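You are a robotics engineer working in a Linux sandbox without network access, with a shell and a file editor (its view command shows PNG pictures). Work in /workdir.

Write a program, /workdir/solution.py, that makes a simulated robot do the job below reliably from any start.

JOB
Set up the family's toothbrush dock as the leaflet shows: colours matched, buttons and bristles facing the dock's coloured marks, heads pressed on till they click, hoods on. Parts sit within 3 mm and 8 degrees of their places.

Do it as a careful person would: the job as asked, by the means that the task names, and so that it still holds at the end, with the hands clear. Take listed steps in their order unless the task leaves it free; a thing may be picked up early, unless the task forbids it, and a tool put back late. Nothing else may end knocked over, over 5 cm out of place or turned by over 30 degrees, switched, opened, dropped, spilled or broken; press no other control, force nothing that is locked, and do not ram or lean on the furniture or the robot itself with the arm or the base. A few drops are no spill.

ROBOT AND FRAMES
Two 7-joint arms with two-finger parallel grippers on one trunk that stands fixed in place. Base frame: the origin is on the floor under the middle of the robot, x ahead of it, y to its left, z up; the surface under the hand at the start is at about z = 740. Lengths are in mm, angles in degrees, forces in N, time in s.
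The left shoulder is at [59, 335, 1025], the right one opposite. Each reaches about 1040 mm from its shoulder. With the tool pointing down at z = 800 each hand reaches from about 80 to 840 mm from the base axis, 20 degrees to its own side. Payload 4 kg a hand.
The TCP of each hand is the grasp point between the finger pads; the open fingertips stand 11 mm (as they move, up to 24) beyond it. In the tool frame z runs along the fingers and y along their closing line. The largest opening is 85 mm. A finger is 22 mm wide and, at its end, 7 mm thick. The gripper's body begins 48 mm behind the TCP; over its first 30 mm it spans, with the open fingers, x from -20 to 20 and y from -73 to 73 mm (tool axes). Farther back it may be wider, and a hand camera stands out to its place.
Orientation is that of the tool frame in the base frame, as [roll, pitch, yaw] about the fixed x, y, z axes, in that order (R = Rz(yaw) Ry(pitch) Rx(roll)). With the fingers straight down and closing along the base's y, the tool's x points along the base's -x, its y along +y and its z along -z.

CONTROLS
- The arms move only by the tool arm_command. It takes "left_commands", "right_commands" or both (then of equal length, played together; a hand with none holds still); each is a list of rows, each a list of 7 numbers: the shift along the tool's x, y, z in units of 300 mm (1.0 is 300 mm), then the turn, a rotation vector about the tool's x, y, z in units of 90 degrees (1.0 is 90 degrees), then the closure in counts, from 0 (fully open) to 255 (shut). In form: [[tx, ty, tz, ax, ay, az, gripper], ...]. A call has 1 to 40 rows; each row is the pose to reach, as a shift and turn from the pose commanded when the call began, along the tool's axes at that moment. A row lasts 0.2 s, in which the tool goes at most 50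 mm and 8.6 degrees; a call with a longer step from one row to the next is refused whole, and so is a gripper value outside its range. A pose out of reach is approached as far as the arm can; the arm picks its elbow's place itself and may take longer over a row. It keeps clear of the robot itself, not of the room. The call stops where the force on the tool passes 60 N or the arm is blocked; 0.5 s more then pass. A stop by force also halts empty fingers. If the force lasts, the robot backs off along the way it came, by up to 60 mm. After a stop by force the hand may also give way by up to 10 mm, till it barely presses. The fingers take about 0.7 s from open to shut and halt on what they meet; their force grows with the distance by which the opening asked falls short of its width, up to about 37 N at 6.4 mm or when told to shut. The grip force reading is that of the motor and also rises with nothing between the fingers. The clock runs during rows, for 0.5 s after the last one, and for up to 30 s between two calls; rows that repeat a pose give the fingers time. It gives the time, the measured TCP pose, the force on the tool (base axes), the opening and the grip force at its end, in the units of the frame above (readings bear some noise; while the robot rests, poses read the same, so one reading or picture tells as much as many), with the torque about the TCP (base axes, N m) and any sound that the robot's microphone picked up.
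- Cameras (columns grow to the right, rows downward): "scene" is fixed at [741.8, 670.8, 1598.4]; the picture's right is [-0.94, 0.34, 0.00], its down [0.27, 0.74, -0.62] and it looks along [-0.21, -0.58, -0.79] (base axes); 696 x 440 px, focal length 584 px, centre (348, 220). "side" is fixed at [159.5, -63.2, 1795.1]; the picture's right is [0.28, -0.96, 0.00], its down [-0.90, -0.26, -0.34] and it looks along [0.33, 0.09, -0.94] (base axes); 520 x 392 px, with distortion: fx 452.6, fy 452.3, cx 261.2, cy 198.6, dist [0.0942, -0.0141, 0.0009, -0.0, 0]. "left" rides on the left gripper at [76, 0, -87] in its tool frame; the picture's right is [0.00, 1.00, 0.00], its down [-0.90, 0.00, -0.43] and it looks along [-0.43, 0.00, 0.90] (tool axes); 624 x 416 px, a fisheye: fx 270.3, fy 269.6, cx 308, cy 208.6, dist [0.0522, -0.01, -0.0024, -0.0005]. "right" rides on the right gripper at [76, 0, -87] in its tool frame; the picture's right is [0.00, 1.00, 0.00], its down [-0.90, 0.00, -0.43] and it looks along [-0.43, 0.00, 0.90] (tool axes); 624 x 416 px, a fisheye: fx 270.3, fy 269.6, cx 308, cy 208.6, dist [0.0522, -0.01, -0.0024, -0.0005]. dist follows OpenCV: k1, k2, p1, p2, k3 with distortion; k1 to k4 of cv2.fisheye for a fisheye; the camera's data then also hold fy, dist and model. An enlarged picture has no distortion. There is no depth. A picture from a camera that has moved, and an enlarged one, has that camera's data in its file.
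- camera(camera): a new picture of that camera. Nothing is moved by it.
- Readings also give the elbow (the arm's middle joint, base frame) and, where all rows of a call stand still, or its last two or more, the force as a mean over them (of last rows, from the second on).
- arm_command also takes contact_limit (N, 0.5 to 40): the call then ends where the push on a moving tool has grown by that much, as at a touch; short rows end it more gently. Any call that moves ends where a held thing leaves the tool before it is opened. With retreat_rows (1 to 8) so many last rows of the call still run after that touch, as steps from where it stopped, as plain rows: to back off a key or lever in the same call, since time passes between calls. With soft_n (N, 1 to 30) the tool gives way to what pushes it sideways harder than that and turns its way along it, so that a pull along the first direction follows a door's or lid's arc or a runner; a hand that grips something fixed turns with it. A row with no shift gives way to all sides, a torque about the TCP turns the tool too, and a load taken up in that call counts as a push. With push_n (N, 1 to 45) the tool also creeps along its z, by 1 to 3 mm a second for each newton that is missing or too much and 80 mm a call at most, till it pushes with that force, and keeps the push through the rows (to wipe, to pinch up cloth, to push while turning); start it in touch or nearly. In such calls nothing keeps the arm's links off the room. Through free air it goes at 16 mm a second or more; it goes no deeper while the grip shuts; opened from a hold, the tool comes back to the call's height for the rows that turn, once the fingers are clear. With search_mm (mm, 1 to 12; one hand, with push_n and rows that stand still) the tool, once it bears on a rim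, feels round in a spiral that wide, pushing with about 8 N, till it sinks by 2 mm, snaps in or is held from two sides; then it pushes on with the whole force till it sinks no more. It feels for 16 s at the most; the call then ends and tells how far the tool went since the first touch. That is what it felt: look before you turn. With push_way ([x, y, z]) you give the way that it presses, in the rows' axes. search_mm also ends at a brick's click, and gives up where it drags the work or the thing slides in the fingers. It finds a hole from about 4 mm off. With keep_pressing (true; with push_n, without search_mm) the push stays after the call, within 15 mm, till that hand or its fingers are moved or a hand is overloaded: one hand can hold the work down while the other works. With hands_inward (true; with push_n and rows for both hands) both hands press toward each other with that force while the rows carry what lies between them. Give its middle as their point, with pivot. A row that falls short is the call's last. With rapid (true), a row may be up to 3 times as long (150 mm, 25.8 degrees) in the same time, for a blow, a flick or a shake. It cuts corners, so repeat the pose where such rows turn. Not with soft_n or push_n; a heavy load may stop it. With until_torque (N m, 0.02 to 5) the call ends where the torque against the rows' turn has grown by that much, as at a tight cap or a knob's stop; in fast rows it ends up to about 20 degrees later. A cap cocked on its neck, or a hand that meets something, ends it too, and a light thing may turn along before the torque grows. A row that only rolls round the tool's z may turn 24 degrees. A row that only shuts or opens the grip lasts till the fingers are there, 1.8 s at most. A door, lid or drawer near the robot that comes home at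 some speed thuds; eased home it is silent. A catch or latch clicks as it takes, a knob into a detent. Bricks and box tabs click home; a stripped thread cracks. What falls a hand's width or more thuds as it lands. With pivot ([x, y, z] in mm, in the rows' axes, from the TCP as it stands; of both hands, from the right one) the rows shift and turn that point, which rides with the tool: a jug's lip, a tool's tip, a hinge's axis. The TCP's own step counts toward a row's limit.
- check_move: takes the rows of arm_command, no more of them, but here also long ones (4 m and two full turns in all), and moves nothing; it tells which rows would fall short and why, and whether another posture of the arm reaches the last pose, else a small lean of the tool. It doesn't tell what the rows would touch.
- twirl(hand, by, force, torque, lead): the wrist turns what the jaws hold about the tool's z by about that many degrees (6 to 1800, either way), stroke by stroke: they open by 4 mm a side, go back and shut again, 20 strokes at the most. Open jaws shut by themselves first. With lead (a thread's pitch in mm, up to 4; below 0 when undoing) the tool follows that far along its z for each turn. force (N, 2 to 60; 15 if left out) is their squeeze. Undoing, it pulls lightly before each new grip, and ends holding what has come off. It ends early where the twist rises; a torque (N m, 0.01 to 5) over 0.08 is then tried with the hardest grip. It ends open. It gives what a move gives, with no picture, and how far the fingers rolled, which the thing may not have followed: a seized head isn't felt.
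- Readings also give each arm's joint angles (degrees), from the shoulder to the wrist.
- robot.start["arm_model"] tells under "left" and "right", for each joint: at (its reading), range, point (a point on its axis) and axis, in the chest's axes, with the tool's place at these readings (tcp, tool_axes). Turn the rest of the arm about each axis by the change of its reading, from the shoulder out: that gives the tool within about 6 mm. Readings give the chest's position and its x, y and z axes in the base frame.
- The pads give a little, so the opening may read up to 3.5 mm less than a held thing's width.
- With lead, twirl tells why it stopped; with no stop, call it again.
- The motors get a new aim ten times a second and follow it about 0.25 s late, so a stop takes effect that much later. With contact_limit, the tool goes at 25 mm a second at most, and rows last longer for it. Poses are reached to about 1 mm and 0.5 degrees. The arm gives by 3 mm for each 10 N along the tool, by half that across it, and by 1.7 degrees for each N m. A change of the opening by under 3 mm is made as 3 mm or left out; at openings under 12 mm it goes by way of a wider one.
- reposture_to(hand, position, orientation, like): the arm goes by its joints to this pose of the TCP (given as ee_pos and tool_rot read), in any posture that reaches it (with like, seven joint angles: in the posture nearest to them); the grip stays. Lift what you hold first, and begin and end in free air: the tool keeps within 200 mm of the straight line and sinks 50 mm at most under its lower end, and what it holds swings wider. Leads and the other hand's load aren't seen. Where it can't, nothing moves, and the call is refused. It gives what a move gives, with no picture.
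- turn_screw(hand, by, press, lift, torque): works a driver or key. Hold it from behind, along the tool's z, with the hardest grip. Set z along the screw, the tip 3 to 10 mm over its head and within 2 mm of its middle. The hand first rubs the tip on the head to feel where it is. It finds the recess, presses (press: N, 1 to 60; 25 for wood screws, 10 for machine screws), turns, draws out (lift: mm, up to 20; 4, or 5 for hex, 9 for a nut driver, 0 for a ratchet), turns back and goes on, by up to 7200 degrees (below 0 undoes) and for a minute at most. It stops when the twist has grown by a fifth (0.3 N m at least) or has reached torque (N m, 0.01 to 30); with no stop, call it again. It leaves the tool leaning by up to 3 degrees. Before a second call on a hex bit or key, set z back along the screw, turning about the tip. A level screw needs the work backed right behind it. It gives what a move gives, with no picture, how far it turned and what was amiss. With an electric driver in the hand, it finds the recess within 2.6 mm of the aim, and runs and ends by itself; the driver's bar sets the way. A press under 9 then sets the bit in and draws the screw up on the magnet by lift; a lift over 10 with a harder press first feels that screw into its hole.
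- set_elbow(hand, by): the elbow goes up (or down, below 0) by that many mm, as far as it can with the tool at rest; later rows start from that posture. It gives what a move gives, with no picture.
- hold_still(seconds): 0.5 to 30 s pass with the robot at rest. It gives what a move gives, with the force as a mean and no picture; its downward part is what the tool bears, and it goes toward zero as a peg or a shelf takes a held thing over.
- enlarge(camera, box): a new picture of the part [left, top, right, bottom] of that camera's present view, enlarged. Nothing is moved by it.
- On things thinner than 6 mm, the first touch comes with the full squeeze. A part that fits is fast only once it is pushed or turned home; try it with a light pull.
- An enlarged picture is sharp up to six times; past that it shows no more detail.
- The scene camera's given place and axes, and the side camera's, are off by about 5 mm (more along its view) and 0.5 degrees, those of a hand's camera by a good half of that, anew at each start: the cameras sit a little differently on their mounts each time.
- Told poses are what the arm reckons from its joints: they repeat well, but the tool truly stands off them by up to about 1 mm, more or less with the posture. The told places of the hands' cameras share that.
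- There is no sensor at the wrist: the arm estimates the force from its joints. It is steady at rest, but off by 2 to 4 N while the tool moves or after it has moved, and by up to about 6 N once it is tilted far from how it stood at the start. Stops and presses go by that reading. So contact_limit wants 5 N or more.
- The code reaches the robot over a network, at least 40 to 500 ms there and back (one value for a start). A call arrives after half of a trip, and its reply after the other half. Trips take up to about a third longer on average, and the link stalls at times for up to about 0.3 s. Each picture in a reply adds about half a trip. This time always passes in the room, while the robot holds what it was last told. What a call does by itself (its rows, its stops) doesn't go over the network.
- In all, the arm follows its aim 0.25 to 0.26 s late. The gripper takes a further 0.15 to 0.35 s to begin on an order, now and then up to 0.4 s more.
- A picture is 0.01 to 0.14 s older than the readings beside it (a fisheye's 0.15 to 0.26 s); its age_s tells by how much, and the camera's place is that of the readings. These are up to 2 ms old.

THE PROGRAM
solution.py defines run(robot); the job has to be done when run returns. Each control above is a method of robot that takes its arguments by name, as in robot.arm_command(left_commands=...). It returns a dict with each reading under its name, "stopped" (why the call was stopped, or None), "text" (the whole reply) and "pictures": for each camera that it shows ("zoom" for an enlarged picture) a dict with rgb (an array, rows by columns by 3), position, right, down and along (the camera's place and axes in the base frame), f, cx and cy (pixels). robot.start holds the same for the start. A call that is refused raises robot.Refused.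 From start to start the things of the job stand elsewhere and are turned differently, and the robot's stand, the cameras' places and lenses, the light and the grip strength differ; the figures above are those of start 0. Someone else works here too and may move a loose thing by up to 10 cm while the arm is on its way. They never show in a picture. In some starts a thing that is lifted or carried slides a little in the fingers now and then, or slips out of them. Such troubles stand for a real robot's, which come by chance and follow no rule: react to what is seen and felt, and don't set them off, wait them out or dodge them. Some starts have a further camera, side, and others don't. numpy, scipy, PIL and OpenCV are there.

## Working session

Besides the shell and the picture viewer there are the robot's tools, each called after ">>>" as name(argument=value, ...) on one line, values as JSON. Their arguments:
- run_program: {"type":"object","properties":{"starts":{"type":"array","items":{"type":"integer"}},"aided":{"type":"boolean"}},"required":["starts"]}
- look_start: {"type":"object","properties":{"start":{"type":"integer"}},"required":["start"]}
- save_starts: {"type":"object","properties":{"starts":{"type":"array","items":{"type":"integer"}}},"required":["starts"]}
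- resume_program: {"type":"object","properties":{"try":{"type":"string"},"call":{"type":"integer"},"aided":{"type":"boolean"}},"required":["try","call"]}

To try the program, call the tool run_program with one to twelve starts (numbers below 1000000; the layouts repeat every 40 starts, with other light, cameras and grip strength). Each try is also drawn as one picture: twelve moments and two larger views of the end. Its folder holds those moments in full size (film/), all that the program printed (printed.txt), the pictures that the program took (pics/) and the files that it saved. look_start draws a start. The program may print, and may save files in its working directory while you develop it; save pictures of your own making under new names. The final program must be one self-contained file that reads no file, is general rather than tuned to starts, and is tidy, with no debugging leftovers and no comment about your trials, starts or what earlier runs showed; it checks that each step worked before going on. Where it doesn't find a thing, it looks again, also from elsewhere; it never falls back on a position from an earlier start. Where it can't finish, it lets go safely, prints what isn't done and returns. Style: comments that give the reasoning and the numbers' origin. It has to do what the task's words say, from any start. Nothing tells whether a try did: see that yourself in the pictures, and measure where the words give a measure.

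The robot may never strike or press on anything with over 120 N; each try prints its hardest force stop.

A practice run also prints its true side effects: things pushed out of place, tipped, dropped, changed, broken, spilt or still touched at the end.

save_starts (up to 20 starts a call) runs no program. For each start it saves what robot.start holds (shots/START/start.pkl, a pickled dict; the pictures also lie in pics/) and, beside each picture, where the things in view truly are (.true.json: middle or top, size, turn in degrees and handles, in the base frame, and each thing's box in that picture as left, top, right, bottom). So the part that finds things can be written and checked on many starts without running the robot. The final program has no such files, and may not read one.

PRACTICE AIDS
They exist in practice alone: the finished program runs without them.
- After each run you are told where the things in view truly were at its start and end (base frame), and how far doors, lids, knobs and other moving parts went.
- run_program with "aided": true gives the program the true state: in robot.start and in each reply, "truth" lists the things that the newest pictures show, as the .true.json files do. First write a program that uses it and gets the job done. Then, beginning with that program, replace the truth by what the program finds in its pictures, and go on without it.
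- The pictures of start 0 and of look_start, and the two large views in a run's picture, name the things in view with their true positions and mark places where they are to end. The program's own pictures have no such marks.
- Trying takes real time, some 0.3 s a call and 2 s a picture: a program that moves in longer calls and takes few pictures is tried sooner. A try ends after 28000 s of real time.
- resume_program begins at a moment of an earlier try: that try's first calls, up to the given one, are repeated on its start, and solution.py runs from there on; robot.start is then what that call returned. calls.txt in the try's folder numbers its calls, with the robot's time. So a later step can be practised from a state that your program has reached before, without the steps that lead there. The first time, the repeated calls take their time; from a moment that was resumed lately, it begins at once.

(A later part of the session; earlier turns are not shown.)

```bash
cd /workdir && cat dev/src/60_job.py
```

```text
# ---------------------------------------------------------------------------------------------
# Getting about and knowing where things are
# ---------------------------------------------------------------------------------------------

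# (x, y, z, tilt) of the left hand for the survey; together with the right's they cover the table.
SURVEY_POSES = ((450, 390, 1060, 10), (420, 110, 1060, 10), (640, 110, 1090, 28), (640, 390, 1090, 28))
ON_TABLE = (3, 3, 0.6, 0.1, 0.1, 8)  # the spread of a standing thing's pose
FALLEN = (3, 3, 1, 5, 2, 5)  # and of a lying one's, with x along it
IN_SOCKET = (1.2, 1.2, 0.8, 0.6, 0.6, 3)  # and of a brush's in the dock
SEEN = 0.55  # the least support at which a fit counts as having found its thing


class Workplace:
    def __init__(self, robot):
        self.robot = robot
        self.arms = [Arm(robot, "right"), Arm(robot, "left")]
        self.room = Room()
        self.parts = []
        self.dock = self.rack = self.leaflet = None
        self.colours = {}  # socket x: colour

    # ----- moving ------------------------------------------------------------------------------

    @staticmethod
    def bulk(arm):
        """Points all over the hand and its load, in the tool frame."""
        points = hand_points(round(max(arm.opening, arm.asked_opening)))
        return np.vstack([points, apply(arm.held, arm.load.points)]) if arm.load else points

    def route(self, arm, *stops, margin=22, without=()):
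        """A load is carried low, so that it wouldn't fall far."""
        return [T for start, end in zip([arm.aim, *stops], stops) for T in self.room.route(
            arm, start, end, self.bulk(arm), margin, [arm.load, *without], low=bool(arm.load))]

    def park(self, arm):
        if gap(arm.pose, arm.park)[0] > 10:
            arm.go(self.route(arm, arm.park))
            arm.raise_elbow()

    def make_way(self, arm):
        self.park(next(other for other in self.arms if other is not arm))

    def travel(self, arm, *stops, **options):
        self.make_way(arm)
        path = self.route(arm, *stops, **options)
        distance, angle = gap(arm.pose, path[-1])
        if (distance > 70 or angle > 15) and not arm.can_follow(path):
            arm.raise_elbow()
            path = self.route(arm, stops[-1], **options)
            if not arm.can_follow(path):
                arm.shunned.append(stops[-1])
                raise Setback(f"the {arm.side} hand can't get there")
        # A load goes at 90 mm a second. Faster than some 150, a handle that came down would topple.
        arm.go(path, step=18 if arm.load else 45)

    def mend_posture(self, arm):
        """The way back to the usual posture swings wide, so it is taken high up."""
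        for azimuth, tilt in itertools.product((0, 60, -60), (30, 55)):
            if arm.flipped and not arm.load:
                with contextlib.suppress(Setback, self.robot.Refused):
                    self.travel(arm, pose((530, 330 * arm.sign, 1160), tool_axes(azimuth, tilt)))
                    arm.reposture()

    def look_from(self, arms, points, cameras, attitudes=None):
        """Brings the camera that can do it best to one of the (price, place) pairs."""
        for _ in range(4):
            # The arm that is at work already is preferred.
            found = [(cost + (gap(arm.pose, arm.park)[0] < 10), T, arm) for arm in arms
                     for cost, T in itertools.islice(self.room.vantages(arm, points, cameras, attitudes), 1)]
            if not found:
                break
            _, T, arm = min(found, key=lambda entry: entry[0])
            arm.asked_opening = 85
            with contextlib.suppress(Setback):
                self.travel(arm, T)
                return arm
        raise Setback("no place to look from")

    def circle_round(self, place, height):
        """Brings a camera to three sides of a place in turn, and yields its arm each time."""
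        for side in 180, 60, -60:
            wish = place + spin([0, 0, side]) @ (110, 0, height)
            cameras = [(np.linalg.norm(step) / 30, wish + step)
                       for step in grid_of((-100, -50, 0, 50), (-60, 0, 60), (0, 50, 100, 150))]
            with contextlib.suppress(Setback):
                yield self.look_from(self.arms, circle(35, place, 4), cameras)

    def blockers(self, T, without):
        return [(body.shape, body.pose) for body in self.room.bodies
                if body not in without and not body.lost and gap(body.pose, T)[0] < 260]

    # ----- the first look round ----------------------------------------------------------------

    def survey(self):
        views = []
        for arm in self.arms:
            mine, arm.asked_opening = [], 85
            for x, y, z, tilt in SURVEY_POSES:
                with contextlib.suppress(Setback):
                    self.travel(arm, pose((x, y * arm.sign, z), tool_axes(0, tilt)))
                mine.append(arm.look())
            # Most of what lies ahead of the robot is bare table.
            middle = np.array(grid_of(range(380, 700, 10), range(-400, 400, 10), [TABLE_Z]))
            arm.eye.table_tint = np.median(np.vstack([
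                tint_of(sample(view.smooth(1), at)[sample(view.open_pixels(), at) > 0.99])
                for view, at in ((view, view.pixels(middle)) for view in mine)]), axis=0)
            views += mine
        return views

    def calibrate(self, arm, doubt):
        """Finds how the camera really sits, and where the dock is, which is known within `doubt`."""
        middle = apply(self.dock.pose, [(-50, 0, 34), (50, 0, 34)])
        cameras = [(np.linalg.norm(step) / 120, middle.mean(axis=0) + step) for step in
                   grid_of(range(-300, 101, 50), range(-250, 251, 50), (290, 340))]
        views = []
        for azimuths, tilts in (((-90, -75, -60), (0, 15)), ((-15, 0, 15), (40, 50)),
                                ((60, 75, 90), (0, 15)), ((135, 150, -135, -150), (-10, 0, 10))):
            attitudes = list(itertools.product(arm.sign * np.array(azimuths), tilts))
            with contextlib.suppress(Setback):
                self.look_from([arm], middle, cameras, attitudes)
                views.append(arm.zoom(apply(self.dock.pose, [(-165, 0, 34), (165, 0, 34)]), 15))
        found = solve_mount(self.dock.pose, doubt, views)
        if found is None:
            raise Setback("the dock isn't where the survey put it")
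        self.dock.pose, arm.eye.mount = upright((*found[0][:2, 3], TABLE_Z), yaw_of(found[0])), found[1]
        return views

    def read_marks(self, views):
        """Gives each socket the colour of the dot before it."""
        tints = []
        for x in SOCKETS_X:
            dot = apply(self.dock.pose, circle(3, (x, -28, 34), 8))
            tints.append(np.median([tint_of(sample(view.smooth(1), at)) - view.eye.table_tint for view in views
                                    for at in view.pixels(dot) if view.covers(at)], axis=0))
        order = min(itertools.permutations(COLOURS),
                    key=lambda names: np.linalg.norm(np.array(tints) - [TINTS[n] for n in names], axis=1).sum())
        self.colours = dict(zip(SOCKETS_X, order))

    def take_stock(self):
        views = self.survey()
        survey = Survey(views)
        found = survey.slab("white", 34, 165, 40), survey.slab("wood", 16, 100, 23), survey.leaflet()
        if any(T is None for T in found):
            raise Setback("the dock, the rack of heads or the leaflet isn't in sight")
        self.dock, self.rack, self.leaflet = map(Body, ("dock", "rack", "leaflet"), (DOCK, RACK, LEAFLET), found)
        self.room.set_table(survey.table())
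        self.list_parts(survey)
        # The nearer arm sees the dock from more sides; the other can then do with a single view.
        arms = sorted(self.arms, key=lambda arm: np.linalg.norm(arm.shoulder - self.dock.pose[:3, 3]))
        self.read_marks([view for arm, doubt in zip(arms, (8, 1)) for view in self.calibrate(arm, doubt)])
        # Now that the cameras are known, the same pictures tell more exactly where things are.
        self.list_parts(Survey(views))
        self.shift(self.rack, search(RACK, turned(self.rack.pose, (-2, 0, 2)), views, 8))
        for part in self.parts:
            if not part.lost and part.kind is not HEADS:
                guesses = turned(part.pose, np.arange(0, 90, 15) if part.kind is HOODS else [0])
                part.pose = search(part.shape, guesses, views, 18 if part.kind is HANDLES else 6)

    def list_parts(self, survey):
        free = self.room.table & ~footprint(self.dock.pose, 168, 43) & ~footprint(self.rack.pose, 103, 26)
        free &= ~footprint(self.leaflet.pose @ pose((0, 100, 0)), 216, 105)
        self.parts = [Part(HEADS, None, self.rack.pose @ pose((x, 0, 16))) for x in PEGS_X]

        def add(kind, colours, places):
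            for colour, T in itertools.zip_longest(colours, places):
                self.parts.append(Part(kind, colour, upright((550, 0, TABLE_Z)) if T is None else T))
                self.parts[-1].lost = T is None
                free[near(self.parts[-1].pose, 20)] &= T is None

        for kind in HANDLES, RINGS:
            for names in ("teal",), ("yellow",), ("red", "pink"):
                found = survey.posts(names[0], len(names), free) if kind is HANDLES \
                    else survey.spots(names[0], 6, 9, len(names), free)
                add(kind, names, sorted(found, key=lambda T: survey.lightness(T, 40 if kind is HANDLES else 6)))
        add(HOODS, [None] * 4, survey.spots("purple", 16, 11, 4, free))
        add(BEAKERS, [None], survey.cups(1, free))
        self.room.bodies = [self.dock, self.leaflet, self.rack, *self.parts]

    def shift(self, holder, T):
        """Gives the dock or the rack a new pose, and takes along what stands on it."""
        for part in self.parts:
            if not part.lost and holder.bears(part) and all(arm.load is not part for arm in self.arms):
                part.pose = T @ inverse(holder.pose) @ part.pose
        holder.pose, holder.lost = T, False

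    # ----- a close look ------------------------------------------------------------------------

    @staticmethod
    def fit_at_rest(part, guess, views, blockers):
        stand_in = copy.copy(part)
        stand_in.pose = guess
        if stand_in.lying:
            return fit(part.shape, guess, views, FALLEN, blockers, frame=upright(stand_in.middle, stand_in.heading))
        return fit(part.shape, guess, views, ON_TABLE, blockers)

    def measure(self, part, views, reach):
        """Fits a loose part to the views and stores its pose. Returns how far it was off."""
        kind, blockers = part.kind, self.blockers(part.pose, [part, self.rack])
        turns = [0]
        if reach > 5 and part.lying:
            turns = np.arange(-12, 13, 3)
        elif reach > 5 and kind.faces:
            turns = np.arange(0, 180, 10) if kind is HOODS else (-20, -10, 0, 10, 20, 160, 170, 180, 190, 200)
        guesses = [search(part.shape, turned(part.pose, turns, part.middle), views[-1:], reach, blockers)]
        if reach > 5 and kind is HOODS and not part.lying:
            guesses = turned(guesses[0], (0, 90))  # its sides differ by 3 mm only
        result = likeliest(self.fit_at_rest(part, guess, views, blockers) for guess in guesses)
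        if result.support < SEEN:
            part.lose(part.pose)
            raise Setback(f"the {part} isn't where it was")
        was = part.pose
        part.pose = upright(result.pose[:3, 3], yaw_of(result.pose if kind.faces else was)) \
            if part.standing else result.pose
        # Depth is what a camera is least sure of, and the pads have only a few mm of a ring to hold.
        hover = apply(part.pose, part.corners)[:, 2].min() - TABLE_Z
        if 2 < hover < 7:  # the rack and the sockets are higher than that
            part.pose = shifted(part.pose, (2 - hover) * UP)
        # Which end of a hood is open shows surely only when it stands on one of them.
        if reach > 5 and kind is HOODS and not part.lying \
                and looks_hollow(views[-1], upright(part.middle, part.heading)) == part.standing:
            part.pose = turned(part.pose, [180], part.middle, part.pose[:3, 0])[0]
        return gap(part.pose, was)

    def look_aslant(self, points, side):
        """Brings a camera to look down at the points at about 45 degrees, from that bearing if it can."""
        cameras = [((turn / 30) ** 2 + abs(out - 150) / 60, points[-1] + spin([0, 0, side + turn]) @ (out, 0, up))
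                   for turn, out, up in grid_of((-50, -25, 0, 25, 50), (110, 150, 190), (150, 200))]
        return self.look_from(self.arms, points, cameras)

    def read_button(self, handle):
        """Looks at the handle from one side after another till its panel is seen about face on."""
        side = yaw_of(handle.pose) - 90 if handle.yaw_known else 180.0
        aimed = handle.yaw_known
        for _ in range(7):
            view = self.look_aslant(on_axis(handle.pose, 60, 169), side).zoom(on_axis(handle.pose, 0, 169), 25)
            self.measure(handle, [view], 16)
            blockers = self.blockers(handle.pose, [handle])
            turn = panel_yaw(handle.colour, handle.pose, view, blockers)
            if turn is not None:
                result = fit(handle.shape + PANEL, turned(handle.pose, [turn])[0], [view], ON_TABLE, blockers)
                handle.pose = upright(result.pose[:3, 3], yaw_of(result.pose))
            askew = abs(wrap(bearing_of(view.pose[:3, 3] - handle.pose[:3, 3]) - yaw_of(handle.pose) + 90))
            # Where no camera gets round far enough to see the panel, the yaw that it was aimed by stands.
            if (aimed and askew > 45) if turn is None else askew < (65 if aimed else 30):
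                handle.yaw_known = True
                return
            aimed = turn is not None
            side = yaw_of(handle.pose) - 90 if aimed else side + 110
        raise Setback(f"the button of the {handle} wasn't seen")

    # ----- finding what has been moved or has fallen -------------------------------------------

    def review(self, views):
        """Notes as lost all that the wide views should show and don't."""
        for body in self.dock, self.rack, *self.parts:
            if body.lost or body.paint not in TINTS or getattr(body, "socket", None) is not None:
                continue
            points = apply(body.pose, body.points[::len(body.points) // 150 + 1])
            blockers = self.blockers(body.pose, [body]) + [(LEAFLET, self.leaflet.pose)]
            shares = [view.paint_at(body.paint, points, blockers) for view in views]
            shares = [share for share in shares if share is not None]
            if shares and max(shares) < 0.25:
                if isinstance(body, Part):
                    body.lose(body.pose)
                body.lost = True

    def find(self, body):
        """Looks round where the thing was last seen, and failing that over the whole table."""
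< truncated lines 269-657 >
...     blockers = self.blockers(base, [arm.load, *self.stack(x)]) + [(arm.load.shape, arm.pose @ arm.held)]
        stayed, came = (fit(shape, search(shape, [T], [view], 3, blockers), [view], IN_SOCKET, blockers)
                        for T in (base, shifted(base, rise)))
        if likeliest([stayed, came]) is stayed or came.support < SEEN:
            return True
        arm.feel([shifted(arm.aim, -rise)])
        return False

    def set_down(self, arm, goal):
        """Sets the load down on the table."""
        part = arm.load
        self.travel(arm, shifted(goal, 30 * UP) @ inverse(arm.held))
        seen = self.measure_load(arm)
        tool = goal @ inverse(arm.held)
        tool = shifted(tool, max(lift(self.room.ground(0, [part]), tool, hand_points(round(arm.opening))), 0) * UP)
        if seen:
            arm.go([shifted(tool, 10 * UP)])
        arm.feel([shifted(tool, -2 * UP)], step=2)
        arm.check_load()
        if lean_of(goal) < 30:  # it settles on its foot
            goal = upright(goal[:3, 3], yaw_of(goal))
        self.let_go(arm, part.rested(goal[:3, :3], np.array([*on_axis(goal, part.kind.height / 2)[0, :2], TABLE_Z])))

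    def free_hand(self, arm):
        """Sets a load down nearby, the way up that it is nearest to, and as level as the hand allows."""
        part, lean = arm.load, wrap(attitude(arm.pose)[1] - upright_tilt(arm.held))
        pick = Plan(0, arm, part, (0, 0, arm.opening), 0, arm.opening, arm.held, None)
        spots = self.room.free_spots(part, [arm.pose[:2, 3]]) + self.room.free_spots(part)
        plans = next(filter(None, (self.room.layings([pick], spots, 90 * round(lean / 90) + np.unique([-off, off]))
                                   for off in range(0, 46, 5))), None)
        if not plans:
            raise Setback(f"no place to set the {part} down")
        self.set_down(arm, min(plans, key=lambda plan: plan.cost + np.dot(
            gap(plan.goal @ inverse(arm.held), arm.pose), (0.01, 0.02))).goal)

    # ----- making sure -------------------------------------------------------------------------

    def see_on_seat(self, part):
        """Measures a part that has been let go. Returns how far it stands proud, or None if it isn't there."""
        kind, stack = part.kind, self.stack(part.socket)
        below = stack[:stack.index(part)]
        points = on_axis(part.pose, -25 * bool(below), kind.height)
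        front, view = yaw_of(self.dock.pose) - 90, None
        for side in sorted((front - 25, front + 25, front + 155, front - 155), key=lambda side: abs(wrap(side - 180))):
            try:
                view = self.look_aslant(points, side).zoom(points, 30)
            except Setback:
                continue
            seat = self.seat_of(kind, part.socket)
            if below:  # it goes by the brush, which has some play in its socket
                shape, base = self.as_one(below)
                blockers = self.blockers(base, below)
                seen = fit(shape, search(shape, [base], [view], 6, blockers), [view], IN_SOCKET, blockers)
                seat = pose((seen.pose @ on_brush(kind))[:3, 3], seat[:3, :3])
            blockers, play = self.blockers(seat, [part]), 0.3 if below else 2
            turns = turned(seat, np.arange(-48, 49, 6) if kind.faces else [0])
            guesses = (search(part.shape, turns, [view], 2 * play, blockers),
                       search(part.shape, [shifted(seat, 10 * UP)], [view], 12, blockers, plane=UP[None]))
            home, proud = (fit(part.shape, T, [view], (play, play, 1, 1, 1, 4), blockers) for T in guesses)
            result = proud if proud.evidence > 1.15 * home.evidence else home
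            if result.support > SEEN:
                part.pose = upright(result.pose[:3, 3], yaw_of(result.pose if kind.faces else part.pose))
                return result.pose[2, 3] - seat[2, 3]
        if view is None:
            raise Setback(f"no place to look at the {part} from")
        return None

    def check(self, part):
        """Looks whether a part that has been let go sits right, and sees to it if it doesn't."""
        x, kind, stack = part.socket, part.kind, self.stack(part.socket)
        part.doubts += 1
        proud = self.see_on_seat(part)
        if proud is None:
            was = self.dock.pose
            self.find(self.dock)
            if gap(was, self.dock.pose)[0] > 3:
                return
            for other in stack:
                other.checked = False
            for other in stack[stack.index(part):]:
                other.lose(other.pose)
            raise Setback(f"the {part} isn't in its place any more")
        if kind is HANDLES:
            try:
                self.read_button(part)
            finally:  # it has just been seen there, so one poor picture doesn't make it lost
                part.lost, part.socket = False, x
        off = inverse(self.seat_of(kind, x)) @ part.pose
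        # A fitted height is good to 2 mm. A part that is down is centred by its seat, so the wide
        # limit for its place only has to allow for the arms, which may disagree by 4 mm.
        if proud > 3.3 or np.hypot(*off[:2, 3]) > 7 or part.needs_press:
            if kind in (HEADS, HOODS):  # drawing these off could pull the whole brush out
                self.press_on_top(part)
            elif stack[-1] is part:
                part.socket = None
            raise Setback(f"the {part} didn't sit right")
        twist = wrap(yaw_of(off), kind.period) if kind.period else 0
        brush = [other for other in stack if other.kind in (HANDLES, HEADS)]
        if part in brush:  # once clicked together they turn as one, so they share their error
            twist = np.mean([wrap(yaw_of(other.pose) - yaw_of(self.dock.pose)) for other in brush])
        if abs(twist) > (6 if self.looked_over else kind.twist) + self.turns[part]:
            self.turns[part] += 1
            self.turn_in_place(part, -twist)
        else:
            part.checked, part.doubts = True, 0

    def turn_in_place(self, part, angle):
        """Grips a part that sits in its seat and turns it about the brush's axis."""
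        stack = self.stack(part.socket)
        pivot, cost = on_axis(stack[0].pose, 160)[0], self.room.pose_costs(stack[:stack.index(part) + 1])
        plan = self.feasible(self.room.plans(self.room.picks(self.arms, part, cost),
                                             turned(part.pose, [angle], pivot)[0], 360, cost))
        if not plan:
            raise Setback(f"the {part} is out of the fingers' reach")
        plan.arm.asked_opening = plan.opening
        self.travel(plan.arm, shifted(self.over(plan), 15 * UP))
        self.reach_for(plan)
        self.close_on(plan)
        plan.arm.feel(turned(plan.arm.aim, (angle / 2, angle), pivot))
        for other in stack if part.kind is not HOODS else ():
            other.pose = turned(other.pose, [angle], pivot)[0]
        self.let_go(plan.arm, plan.goal)

    def press_on_top(self, part):
        """Pushes a head or a hood home with the shut fingertips, whose seam crosses its width."""
        top, cost = on_axis(part.pose, part.kind.height)[0], self.room.pose_costs(self.stack(part.socket))
        ways = []
        for arm, turn, tilt in itertools.product(self.arms, (90, 270), (-10, 0, 10, 20)):
            axes = tool_axes(yaw_of(part.pose) + turn, tilt)
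            T = pose(top - fingertip_z(0) * axes[:, 2], axes)
            ways.append((cost(arm, T, 0, 30) + (tilt / 12) ** 2, arm, T))
        _, arm, T = min(ways, key=lambda way: way[0])
        arm.asked_opening = 0
        self.travel(arm, shifted(T, 14 * UP), margin=6)
        if not arm.feel([shifted(T, -4 * UP)]).get("heard"):
            arm.press(CLICK_FORCE + 4 if part.kind is HEADS else 10)
        arm.move([shifted(arm.aim, 30 * UP)], step=12)
        part.needs_press, part.pose = False, self.seat_of(part.kind, part.socket)

    # ----- the steps ---------------------------------------------------------------------------

    def feasible(self, plans):
        """The first of the plans that the arm itself finds in reach all along."""
        refused = []
        for plan in plans:
            arm, part, tool = plan.arm, plan.part, plan.tool
            end = plan.goal @ inverse(plan.held)
            if len(refused) == 12:
                break
            if any(arm is other and gap(tool, T)[1] + gap(end, E)[1] < 35 and gap(end, E)[0] < 60
                   for other, T, E in refused):
                continue
            hand = hand_points(round(plan.opening))
            loaded = np.vstack([hand, apply(plan.held, part.points)])
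            self.make_way(arm)
            with contextlib.suppress(Setback):
                if arm.can_follow(self.room.route(arm, arm.aim, tool, hand)[::2] + [tool]
                                  + self.room.route(arm, tool, end, loaded, without=[part], low=True)):
                    return plan
            refused.append((arm, tool, end))
        return None

    def shunt(self, parts, onward):
        """Moves one of the parts to where it stands free, or at least a step nearer to that."""
        for part in parts:
            choices = [self.room.relays(self.arms, part, [0], onward)] if part.standing \
                else self.room.rightings(self.arms, part)
            plan = next(filter(None, (self.feasible(filter(part.untried, plans)) for plans in choices)), None)
            if plan:
                if self.take(plan):
                    part.laid_at.append(plan.goal)
                    self.set_down(plan.arm, plan.goal)
                return
        part = min(parts, key=lambda part: self.setbacks[part])
        self.setbacks[part] += 1
        self.fetch(part, apply(part.pose, part.points))

    def at_hand(self, kind, x):
        """The loose parts of this kind that would do for socket x."""
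        colour = self.colours[x] if kind in (HANDLES, RINGS) else None
        return [part for part in self.parts
                if part.kind is kind and part.colour == colour and part.socket is None and not part.lost]

    def fill(self, kind, x):
        """One go at getting a part of this kind into its place at socket x."""
        parts = self.at_hand(kind, x)
        if parts[0].standing and not parts[0].yaw_known:
            self.read_button(parts[0])
        goal, stack = self.seat_of(kind, x), self.stack(x)
        picks = cheapest_first(pick for part in parts if part.standing for pick in self.room.picks(self.arms, part))
        onward = functools.partial(self.room.plans, goal=goal, period=kind.period,
                                   cost=self.room.pose_costs(stack + (parts if len(parts) == 1 else [])))
        plan = self.feasible([plan for plan in onward(picks) if plan.cost < 9])
        if not plan:
            return self.shunt(parts, onward)
        try:
            if self.take(plan):
                self.put(plan.arm, x, plan.goal)
        finally:
            part = plan.part
            if part.lost and np.linalg.norm((part.pose - goal)[:2, 3]) < 10:  # it may have dropped into place
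                part.lost, part.pose, part.socket, part.checked = False, plan.goal, x, False

    def undone(self):
        """The (kind, socket) pairs that are still to be filled, in the leaflet's order."""
        # The far end first: a hand that leans in from the robot's side then passes over less.
        sockets = sorted(SOCKETS_X, key=lambda x: -min(
            np.linalg.norm(self.seat_of(HANDLES, x)[:2, 3] - arm.shoulder[:2]) for arm in self.arms))
        return [(kind, x) for kind in STEPS for x in ([WELL_X] if kind is BEAKERS else sockets)
                if not any(part.kind is kind for part in self.stack(x))]

    def advance(self):
        """Does what is most pressing. Returns False when nothing is left to do."""
        for arm in self.arms:
            self.mend_posture(arm)
        if not self.colours:
            self.take_stock()
            return True
        undone = self.undone()
        ready = [task for task in undone if task[0] is undone[0][0] and self.at_hand(*task)]
        # The search for a missing part is taken up again when nothing else can be done.
        lost = [body for body in self.room.bodies if body.lost and not (body.missing and ready)]
        unchecked = [part for x in (WELL_X, *SOCKETS_X) for part in self.stack(x)
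                     if not part.checked and part.doubts < 4]
        if any(arm.load for arm in self.arms):
            self.free_hand(next(arm for arm in self.arms if arm.load))
        elif unchecked and not self.dock.lost:
            self.check(unchecked[0])
        elif lost:
            self.find(min(lost, key=lambda body: (isinstance(body, Part), body.searches, -body.corners[:, 2].max())))
        elif ready:
            # Within a step, a socket that gives trouble waits till the others have made room.
            kind, x = min(ready, key=lambda task: self.setbacks[task])
            try:
                self.fill(kind, x)
            except Setback:
                self.setbacks[kind, x] += 1
                raise
        elif not self.looked_over:
            self.looked_over = True
            for x in WELL_X, *SOCKETS_X:
                self.stack(x)[0].checked = self.stack(x)[-1].checked = False
        else:
            return False
        return True

    def work(self):
        for _ in range(250):  # some 50 goes do it when all is well
            try:
                if not self.advance():
                    break
            # A picture that shows nothing of use may also leave the arithmetic with nothing to go on.
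            except (Setback, self.robot.Refused, ValueError, IndexError, cv2.error) as trouble:
                print(f"Setback: {trouble}.")
                self.setbacks[str(trouble)] += 1
                if self.setbacks[str(trouble)] > 8:
                    break

    def withdraw(self):
        """Sets down whatever is still held and takes the hands clear."""
        for arm in sorted(self.arms, key=lambda arm: arm.load is None):
            for _ in range(3):
                with contextlib.suppress(Setback, self.robot.Refused):
                    if arm.load:
                        self.free_hand(arm)
                    self.park(arm)

    def report(self):
        if not self.colours:
            print("Not done: nothing has been set up.")
            return
        missing = [f"{self.colours.get(x, 'dock')}'s {kind.name}" for kind, x in self.undone()]
        doubtful = [str(part) for part in self.parts if part.socket is not None and not part.checked]
        if missing:
            print("Not done: " + ", ".join(missing) + ".")
        if doubtful:
            print("Placed, but not seen to sit right: " + ", ".join(doubtful) + ".")
        if not missing and not doubtful:
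            print("The dock is set up.")


def run(robot):
    job = Job(robot)
    job.work()
    job.withdraw()
    job.report()
```

```bash
cd /workdir && sed -n 266,470p dev/src/60_job.py
```

```text
    def find(self, body):
        """Looks round where the thing was last seen, and failing that over the whole table."""
        for everywhere in False, True:
            views = self.survey() if everywhere else [
                arm.look() for arm in self.circle_round(np.array([*body.pose[:2, 3], TABLE_Z]), 300)]
            if not views:
                continue
            if not isinstance(body, Part):
                if self.find_holder(body, views):
                    return
                continue
            self.review(views)
            if self.rack.lost or self.dock.lost:
                return
            # The dock is as white as a head, and the beaker has no paint to go by.
            holders = {HEADS: [self.rack], BEAKERS: []}.get(body.kind, [self.dock, self.rack])
            known = [(other.shape, other.pose) for other in self.room.bodies if not other.lost and other not in holders]
            lumps = []
            for odds, place in self.suspects(body, [view.screened(known) for view in views], holders):
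                reach = body.kind.height / 2
                close = [arm.zoom(circle(reach, place, 8), 35) for arm in self.circle_round(place, 220)]
                if self.identify(body, place, close):
                    return
                if odds > 0.4 and body.paint in TINTS and len(close) > 1:
                    lumps.append(carve([view.screened(known) for view in close], body.paint, place, reach + 25))
            # Its paint is there but its outline doesn't fit, so it leans on something.
            for lump in lumps:
                if len(lump) > 40:
                    return self.fetch(body, lump)
        body.searches += 1
        raise Setback(f"the {body} is nowhere to be seen")

    def find_holder(self, holder, views):
        half_x, half_y, height = holder.corners.max(axis=0)
        found = Survey(views).slab(holder.paint, height, half_x, half_y)
        if found is None:
            return False
        found = upright(found[:3, 3], yaw_of(holder.pose) + wrap(yaw_of(found) - yaw_of(holder.pose), 180))
        found = search(holder.shape, turned(found, (-2, 0, 2)), views, 8)
        found = fit(holder.shape, found, views, ON_TABLE, reach=4).pose
        self.shift(holder, upright((*found[:2, 3], TABLE_Z), yaw_of(found)))
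        return True

    def suspects(self, part, views, holders):
        """Where the views show something like the part, on the table or the holders, as (odds, place)."""
        floor = np.full(GRID.shape[:2], TABLE_Z)
        for holder in holders:
            half_x, half_y, height = holder.corners.max(axis=0)
            floor[footprint(holder.pose, half_x, half_y)] += height
        survey = Survey(views, floor)
        length, width = part.kind.patch
        free = np.ones_like(self.room.table)
        for x, colour in self.colours.items():  # the dock's marks have the parts' paints
            if colour == part.paint or {colour, part.paint} == {"pink", "red"}:
                free &= ~footprint(self.dock.pose @ pose((x, -33, 0)), 17, 14)
        table = ndimage.binary_erosion(self.room.table, iterations=6)  # its edge is known to 15 mm
        found = [(min(area / (0.4 * width ** 2), (1.5 * length * width / area) ** 2, 1), middle)
                 for middle, area in survey.patches(part.paint, min(width / 2, 10), free) if table[cells_of(middle)]]
        if part.kind is BEAKERS:
            found += [(1, T[:2, 3]) for T in survey.cups(2, table)]
        # Most things come to rest within a hand's width or two of where they fell.
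        found = [(size * np.exp(-np.linalg.norm(middle - part.pose[:2, 3]) / 400),
                  np.array([*middle, floor[cells_of(middle)]])) for size, middle in found if size > 0.25]
        return sorted(found, key=lambda entry: -entry[0])[:4]

    def identify(self, part, place, views):
        """Tries the part at that place in each way that it can rest. Returns whether one fits the views."""
        kind, blockers, results = part.kind, self.blockers(upright(place), [part]), []
        for down in (0, 0, -1), *kind.rests:
            axes = Rotation.align_vectors([-UP], [down])[0].as_matrix()
            stand_in = copy.copy(part)
            stand_in.pose = part.rested(axes, place)
            turns = np.arange(0, 360, 10) if stand_in.lying or kind.faces else [0]
            reach = 16 + kind.height / 8
            stand_in.pose = search(part.shape, turned(stand_in.pose, turns, stand_in.middle), views, reach, blockers)
            for guess in turned(stand_in.pose, (0, 180) if len(turns) > 1 else [0], stand_in.middle):
                guesses = turned(guess, np.arange(-6, 7, 2) if len(turns) > 1 else [0], stand_in.middle)
                results.append(self.fit_at_rest(part, search(part.shape, guesses, views, 6, blockers), views, blockers))
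        ground = self.room.ground(0, [body for body in self.room.bodies if body.lost], floor=0)
        for result in sorted(results, key=lambda result: -result.evidence):
            if kind is BEAKERS:  # it is faint against the table, but nothing else has its wide round rim
                seen = result.support > 0.4
            else:  # straight edges of other things can feign an outline, so the paint has to be there too
                shares = [view.paint_at(part.paint, apply(result.pose, part.points), blockers) for view in views]
                seen = result.support > SEEN and np.mean([share for share in shares if share is not None] or 0) > 0.4
            if seen and np.mean(clearances(ground, result.pose, part.points) < -3) < 0.1:
                part.pose, part.lost = result.pose, False
                return True
        return False

    def fetch(self, part, points):
        """Pinches a part that can't be taken the usual way, wherever it allows, and lays it in the open."""
        without = [part] + [body for body in self.room.bodies if body.lost]
        middle, cost = points.mean(axis=0), self.room.pose_costs(without)
        if part.lost:
            axes = Rotation.align_vectors([np.linalg.svd(points - middle, full_matrices=False)[2][0]], [UP])[0]
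            part.pose = pose(middle, axes.as_matrix()) @ pose(-part.kind.height / 2 * UP)
        spots = self.room.free_spots(part, [middle[:2], (500, middle[1])]) + self.room.free_spots(part)
        for _, arm, T, opening in self.room.pinches(self.arms, points, without)[:15]:
            ends = [shifted(T, (spot - middle) * (1, 1, 0)) for spot in spots if np.hypot(*(spot - middle)[:2]) > 25]
            end = min(ends, key=lambda E, arm=arm, T=T: cost(arm, E, 85, 40) + gap(E, T)[0] / 150, default=T)
            self.make_way(arm)
            if arm.can_follow(self.room.route(arm, arm.aim, T, hand_points(85), without=without)[::2] + [T, end]):
                break
        else:
            return self.rake(part, points)
        arm.asked_opening = opening
        self.travel(arm, shifted(T, 45 * UP), margin=8, without=without)
        arm.feel([T], step=5)
        arm.grip(0)
        if not 2 < arm.opening < opening - 3:
            arm.shunned.append(T)
            arm.grip(opening)
            arm.move([shifted(T, 45 * UP)], step=10)
            part.lose(part.pose)
            raise Setback(f"the fingers didn't close well on the {part}")
        arm.load, arm.held, part.gripped_at = part, inverse(arm.pose) @ part.pose, arm.opening
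        self.travel(arm, shifted(end, 20 * UP), margin=9, without=without)
        self.lower(arm, without)
        part.lose(part.pose)

    def rake(self, part, points):
        """Draws a part out from between two brushes, with the shut fingertips laid on it nearly level."""
        local = apply(inverse(self.dock.pose), points)
        (x, y, _), top = local.mean(axis=0), local[:, 2].max()
        lane, hand, ways = min(GAPS_X, key=lambda gap_x: abs(gap_x - x)), hand_points(0), []
        ground = self.room.ground(4, [body for body in self.room.bodies if self.dock.bears(body)])
        for arm, side in itertools.product(self.arms, (1, -1)):
            axes = tool_axes(yaw_of(self.dock.pose) - 90 * side, TILTS[-1])
            # 8 mm past the row, the fingers' links are at the handles; 33 mm before it, a part can be gripped.
            reach, pull = max(side * y - 3, -8), 33 * side - y
            path = [pose(apply(self.dock.pose, (lane, side * out, top + up)) - axes @ (-11, 0, fingertip_z(0)), axes)
                    for out, up in ((60, 8), (reach, 8), (reach, -5))]
            if abs(lane - x) < 15 and -16 < side * y < 28 and all(lift(ground, T, hand) <= 0 for T in path):
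                ways.append((abs(np.linalg.norm(arm.wrist(path[1])) - 500), arm, path, pull))  # mid-reach is best
        for _, arm, path, pull in sorted(ways, key=lambda way: way[0]):
            self.make_way(arm)
            if arm.can_follow(self.room.route(arm, arm.aim, path[0], hand, 6)[::2] + path):
                break
        else:
            raise Setback(f"the {part} is out of the fingers' reach")
        arm.asked_opening = 0
        self.travel(arm, path[0], margin=6)
        if not arm.feel(path[1:2])["stopped"]:
            arm.feel(path[2:])
            pressing = shifted(arm.aim, -1.2 * UP)  # some 5 N
            arm.move([pressing, shifted(pressing, pull * self.dock.pose[:3, 1])], step=4)
        part.lose(part.pose)
        arm.go([shifted(arm.aim, 8 * UP), path[0]], step=8)

    def lower(self, arm, without):
        """Goes down till the load or the fingers are on the table, and lets go."""
        room = -lift(self.room.ground(0, without, floor=1.5), arm.aim, hand_points(round(arm.opening)))
        arm.feel([shifted(arm.aim, -room * UP)])
        self.let_go(arm, arm.pose @ arm.held)

    def let_go(self, arm, T):
        part, arm.load = arm.load, None
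        part.pose, part.lost = T, False
        arm.grip(part.gripped_at + 10)
        rise = lift(self.room.ground(6), arm.aim, hand_points(round(arm.opening / 2)))
        arm.move([shifted(arm.aim, np.clip(rise, 25, 70) * UP)], step=12)


# ---------------------------------------------------------------------------------------------
# The job
# ---------------------------------------------------------------------------------------------

# Where to aim, in the hand's level axes, after each miss. The camera is least sure of the way that
# the hand points, so that is varied first, by about the play between a part and its seat.
AIMS = ((0, 0), (0, 0), (1.2, 0), (-1.2, 0), (0, 1.2), (0, -1.2))
# The spreads of a load's pose: as gripped, drawn down by its weight, and thrown about.
FIRM, DRAWN_DOWN, SWUNG = (1, 0.8, 0.3, 0.4, 0.7, 1), (0.6, 0.8, 6, 0.4, 0.7, 1), (8, 1.5, 10, 3, 12, 4)
CLICK_FORCE = 46.0  # N; push fits take up to 45, and the arm stops by itself at 60


class Job(Workplace):
    def __init__(self, robot):
        super().__init__(robot)
        self.setbacks = collections.Counter()  # by their wording, and by (kind, socket)
        self.turns = collections.Counter()  # by part; each one loosens the limit by a degree
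        self.looked_over = False  # the last look at everything has begun

    # ----- taking ------------------------------------------------------------------------------

    def peek(self, arm, T, points, side):
        """A pose near T, turned like it, in which the fingers and their load don't hide the points."""
        screens = [(finger_shape(max(arm.opening, arm.asked_opening)) + HAND_BODY[:1], np.eye(4))]
        if arm.load:
            screens.append((arm.load.shape, arm.held))
        ground, frame, found = self.room.ground(10, [arm.load]), spin([0, 0, attitude(T)[0]]), []
        for back, aside, up in grid_of(range(-15, 91, 15), (0, 20), (0, 20)):
            P = shifted(T, frame @ (-back, side * aside, up))
            P = shifted(P, max(lift(ground, P, self.bulk(arm)), 0) * UP)
            local = apply(inverse(P), points)
            hidden = np.any([piece.entry(apply(inverse(S), CAMERA[:3, 3]), apply(inverse(S), local), 2.5) < 1
                             for shape, S in screens for piece in solids(shape)], axis=0)
            price = 10 * hidden.mean() + gap(P, T)[0] / 60 + 0.3 * arm.strain(P) - abs(side) * aside / 30
            found.append((price, P))
        return min(found, key=lambda entry: entry[0])[1]

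    def take(self, plan):
        """Picks the part up. Returns False, with nothing touched, if it stands other than planned."""
        arm, part = plan.arm, plan.part
```

```bash
cd /workdir && sed -n 470,660p dev/src/60_job.py
```

```text
        arm, part = plan.arm, plan.part
        shown = part.points[np.abs(part.points[:, 2] - part.grip_point(plan.face)[2]) < 53]
        arm.asked_opening = plan.opening
        self.travel(arm, self.peek(arm, shifted(plan.tool, 45 * UP), apply(part.pose, shown), 0))
        views = [arm.zoom(apply(part.pose, shown), 16)]
        shift, turn = self.measure(part, views, 14)
        if part.kind is HANDLES and shift > 3:
            part.yaw_known = False
        if shift > 5 or turn > 7 or (part.standing and not part.yaw_known):
            return False
        for _ in range(3):
            self.reach_for(plan)
            self.measure(part, views + [arm.zoom(apply(part.pose, shown), 8)], 4)
            if gap(arm.pose, plan.tool)[0] < 1.6:
                break
        self.close_on(plan)
        loose = apply(part.pose, part.corners)[:, 2].min() < TABLE_Z + 4
        arm.move([shifted(arm.aim, (14 if loose else part.kind.entry + 5) * UP)], step=8, rest=0)
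        arm.check_load()
        return True

    def over(self, plan):
        """The pose over the grip in which the fingers are clear of the part."""
        rise = lift(self.room.ground(4), plan.tool, hand_points(round(plan.face[2] / 2)))
        return shifted(plan.tool, max(rise, 25) * UP)

    def reach_for(self, plan):
        arm = plan.arm
        if gap(arm.pose, plan.tool)[0] > 12:
            self.travel(arm, self.over(plan), margin=4)
        if arm.feel([plan.tool], step=5)["stopped"] and gap(arm.pose, plan.tool)[0] > 2.5:
            self.give_up_grip(plan, "met something on their way to")

    def close_on(self, plan):
        arm, part, width = plan.arm, plan.part, plan.face[2]
        held, point = inverse(arm.pose) @ part.pose, part.grip_point(plan.face)
        arm.grip(width - part.kind.squeeze)
        if abs(arm.opening - width) > 2.2:
            self.give_up_grip(plan, "didn't close well on")
        # Closing draws the part to the middle and squares its faces to the pads.
        axes = (inverse(plan.tool) @ part.pose if part.kind.faces else held)[:3, :3]
        arm.held = pose(apply(held, point) * (1, 0, 1), axes) @ pose(-point)
        arm.load, part.gripped_at = part, arm.opening

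    def give_up_grip(self, plan, trouble):
        plan.arm.shunned.append(plan.tool)
        plan.arm.grip(plan.opening)
        plan.arm.move([self.over(plan)], step=10)
        raise Setback(f"the fingers {trouble} the {plan.part}")

    def measure_load(self, arm):
        """Finds how the load sits in the fingers, where it may have slid or swung. Returns whether it shows."""
        part = arm.load
        shape = part.shape + (CREASES + PANEL * part.yaw_known if part.kind is HANDLES else [])
        # The fingers leave little of it to see, so a wrong pose can fit too. The freer fit is
        # therefore the last resort, and any change has to fit clearly better: the best of many
        # wrong poses gains up to 10 in evidence by chance.
        for spread, border, margin in (DRAWN_DOWN, 10, 0), (SWUNG, 27, 12):
            view = arm.zoom(apply(arm.pose @ arm.held, part.points), border)
            guess = view.tool @ arm.held
            grip = pose(apply(view.tool, (0, 0, fingertip_z(arm.opening) - 8)), tool_axes(attitude(view.tool)[0], 0))
            sunk, (place, ahead, aside) = shifted(guess, -5 * UP), grip[:3, [3, 0, 1]].T
            if spread is DRAWN_DOWN:
                starts = [search(shape, [sunk], [view], 6, plane=UP[None])]
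            else:
                swings = np.linspace(-30, 30, 11) * min(100 / part.kind.height, 1)
                starts = [search(shape, turned(T, (-5, 0, 5), place, ahead), [view], 20, plane=np.array([ahead, UP]))
                          for T in turned(sunk, swings, place, aside)]
            firm = fit(shape, guess, [view], FIRM, frame=grip)
            slid = likeliest(fit(shape, guess, [view], spread, start=T, frame=grip) for T in starts)
            result = slid if slid.support > SEEN and slid.evidence > 1.25 * firm.evidence + margin else firm
            if result.support > (0.68 if spread is DRAWN_DOWN else 0.45):
                arm.held = inverse(view.tool) @ result.pose
                return True
        return False

    # ----- placing -----------------------------------------------------------------------------

    def stack(self, x):
        """The parts in place at that socket, from the bottom up."""
        return [part for kind in STEPS for part in self.parts if part.kind is kind and part.socket == x]

    @staticmethod
    def as_one(stack):
        """The shape of a whole stack in which each part sits right, and its pose."""
        shape = [piece for part in stack for piece in moved(part.shape, on_brush(part.kind))]
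        return shape, upright(stack[0].pose[:3, 3], yaw_of(stack[-1].pose))

    def seat_of(self, kind, x):
        return self.dock.pose @ pose(np.add(kind.seat, (x, 0, 0)))

    def carry_to_dock(self, arm, T):
        """Comes in square to the dock, and so not over the beaker or the other brushes."""
        side = np.sign(apply(inverse(self.dock.pose), arm.pose[:3, 3])[1])
        before = shifted(T, side * 115 * self.dock.pose[:3, 1])
        detour = np.linalg.norm((arm.pose - T)[:2, 3]) > 130 and arm.strain(before) < 6 \
            and lift(self.room.ground(22, [arm.load]), before, self.bulk(arm)) <= 0
        self.travel(arm, *([before] if detour else []), T)

    def view_seat(self, arm, x, goal):
        """Brings the load over its seat. Returns a view of the dock there, or two of the brush."""
        entry, stack, views = arm.load.kind.entry, self.stack(x), []
        if not stack:
            self.carry_to_dock(arm, shifted(goal, (entry + 27) * UP) @ inverse(arm.held))
            return [arm.zoom(apply(self.dock.pose, (x, 0, 34)), 85)]
        points = np.vstack([apply(below.pose, below.points) for below in stack])
        points = points[points[:, 2] > points[:, 2].max() - 45]
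        for side in 1, -1:
            T = self.peek(arm, shifted(goal, (entry + 12) * UP) @ inverse(arm.held), points, side)
            if views:
                self.travel(arm, T, margin=9)
            else:
                self.carry_to_dock(arm, T)
            views.append(arm.zoom(points, 10))
        return views

    def measure_socket(self, part, x, goal, views):
        """Returns `goal` as moved by what the views show of the dock round an empty socket."""
        blockers = self.blockers(goal, [part, self.dock])
        known, moved_on = (
            fit(DOCK, T, views, (2, 2, 0.6, 0.1, 0.1, 1), blockers, frame=T @ pose((x, 0, 34)))
            for T in (self.dock.pose, search(DOCK, [self.dock.pose], views, 8, blockers)))
        # The load may hide all but the dock's long edges, and then any shift along them fits as well.
        result = moved_on if moved_on.evidence > 1.25 * known.evidence + 12 else known
        if result.support < SEEN:
            self.dock.lost = True
            raise Setback("the dock isn't where it was")
        self.shift(self.dock, upright(result.pose[:3, 3], yaw_of(result.pose)))
        mouth = apply(result.pose, (x, 0, 34))
        return upright(mouth + (part.kind.seat[2] - 34) * UP, yaw_of(self.dock.pose if part.kind.period else goal))

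    def measure_stack(self, part, x, goal, views):
        """Returns `goal` as moved by what the views show of the brush that takes the part."""
        stack = self.stack(x)
        shape, base = self.as_one(stack)
        blockers = self.blockers(base, [part, *stack])
        result = fit(shape, search(shape, [base], views, 7, blockers), views, IN_SOCKET, blockers)
        if result.support < 0.45:
            self.dock.lost = True
            for below in stack:
                below.checked = False
            raise Setback(f"the brush for the {part} isn't where it was")
        mouth = on_axis(result.pose @ on_brush(part.kind), part.kind.entry)[0]
        twist = wrap(yaw_of(result.pose) - yaw_of(self.dock.pose)) if part.kind is HOODS else 0  # it follows the head
        return upright(mouth - part.kind.entry * UP, yaw_of(goal) + twist)

    def put(self, arm, x, goal):
        """Sets the load into its seat at socket x and lets go."""
        part, kind = arm.load, arm.load.kind
        for aim in AIMS:
            views, held = self.view_seat(arm, x, goal), arm.held
            seen = self.measure_load(arm)
            room = self.room.pose_costs([part, *self.stack(x)])(arm, goal @ inverse(arm.held), arm.opening + 9, 0)
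            if not seen or (max(gap(held, arm.held)) > 5 and room == np.inf):
                arm.shunned.append(goal @ inverse(held))
                raise Setback(f"the {part} has shifted too far in the fingers")
            views = [view.screened([(part.shape, view.tool @ arm.held)]) for view in views]
            seat = (self.measure_stack if self.stack(x) else self.measure_socket)(part, x, goal, views)
            tool = seat @ inverse(arm.held)
            tool = shifted(tool, spin([0, 0, attitude(tool)[0]])[:, :2] @ aim)
            above = shifted(tool, (kind.entry + 6) * UP)
            self.travel(arm, shifted(above, 8 * UP), margin=4)
            arm.go([above])
            # A head starts to grip its shaft 13 mm short of its seat, and one that has missed stops at
            # 20. A push of 12 N tells the two well apart: it takes the first down to about 7.
            clicked = arm.feel([above, shifted(tool, (11 if kind is HEADS else -1.5) * UP)]).get("heard")
            clicked = clicked or (kind is HEADS and arm.press(12))
            arm.check_load()
            if arm.pose[2, 3] - tool[2, 3] < kind.binds or not self.comes_off(arm, x):
                break
            arm.go([shifted(arm.aim, max(above[2, 3] + 5 - arm.aim[2, 3], 0) * UP)])
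        else:
            for below in self.stack(x):
                below.checked = False
            raise Setback(f"the {part} won't go on")
        part.needs_press = kind is HEADS and not (clicked or arm.press(CLICK_FORCE))
        self.let_go(arm, seat)
        part.socket, part.checked, part.doubts = x, False, 0

    def comes_off(self, arm, x):
        """Backs off after a miss. If the brush comes along, the load was on it after all."""
        rise = 17 * UP  # less than a socket's depth
        arm.go([shifted(arm.aim, rise)], step=8)
        if not self.stack(x):
            return True
        shape, base = self.as_one(self.stack(x))
        view = arm.zoom(on_axis(base, 100, 170), 25)
        blockers = self.blockers(base, [arm.load, *self.stack(x)]) + [(arm.load.shape, arm.pose @ arm.held)]
        stayed, came = (fit(shape, search(shape, [T], [view], 3, blockers), [view], IN_SOCKET, blockers)
                        for T in (base, shifted(base, rise)))
        if likeliest([stayed, came]) is stayed or came.support < SEEN:
```

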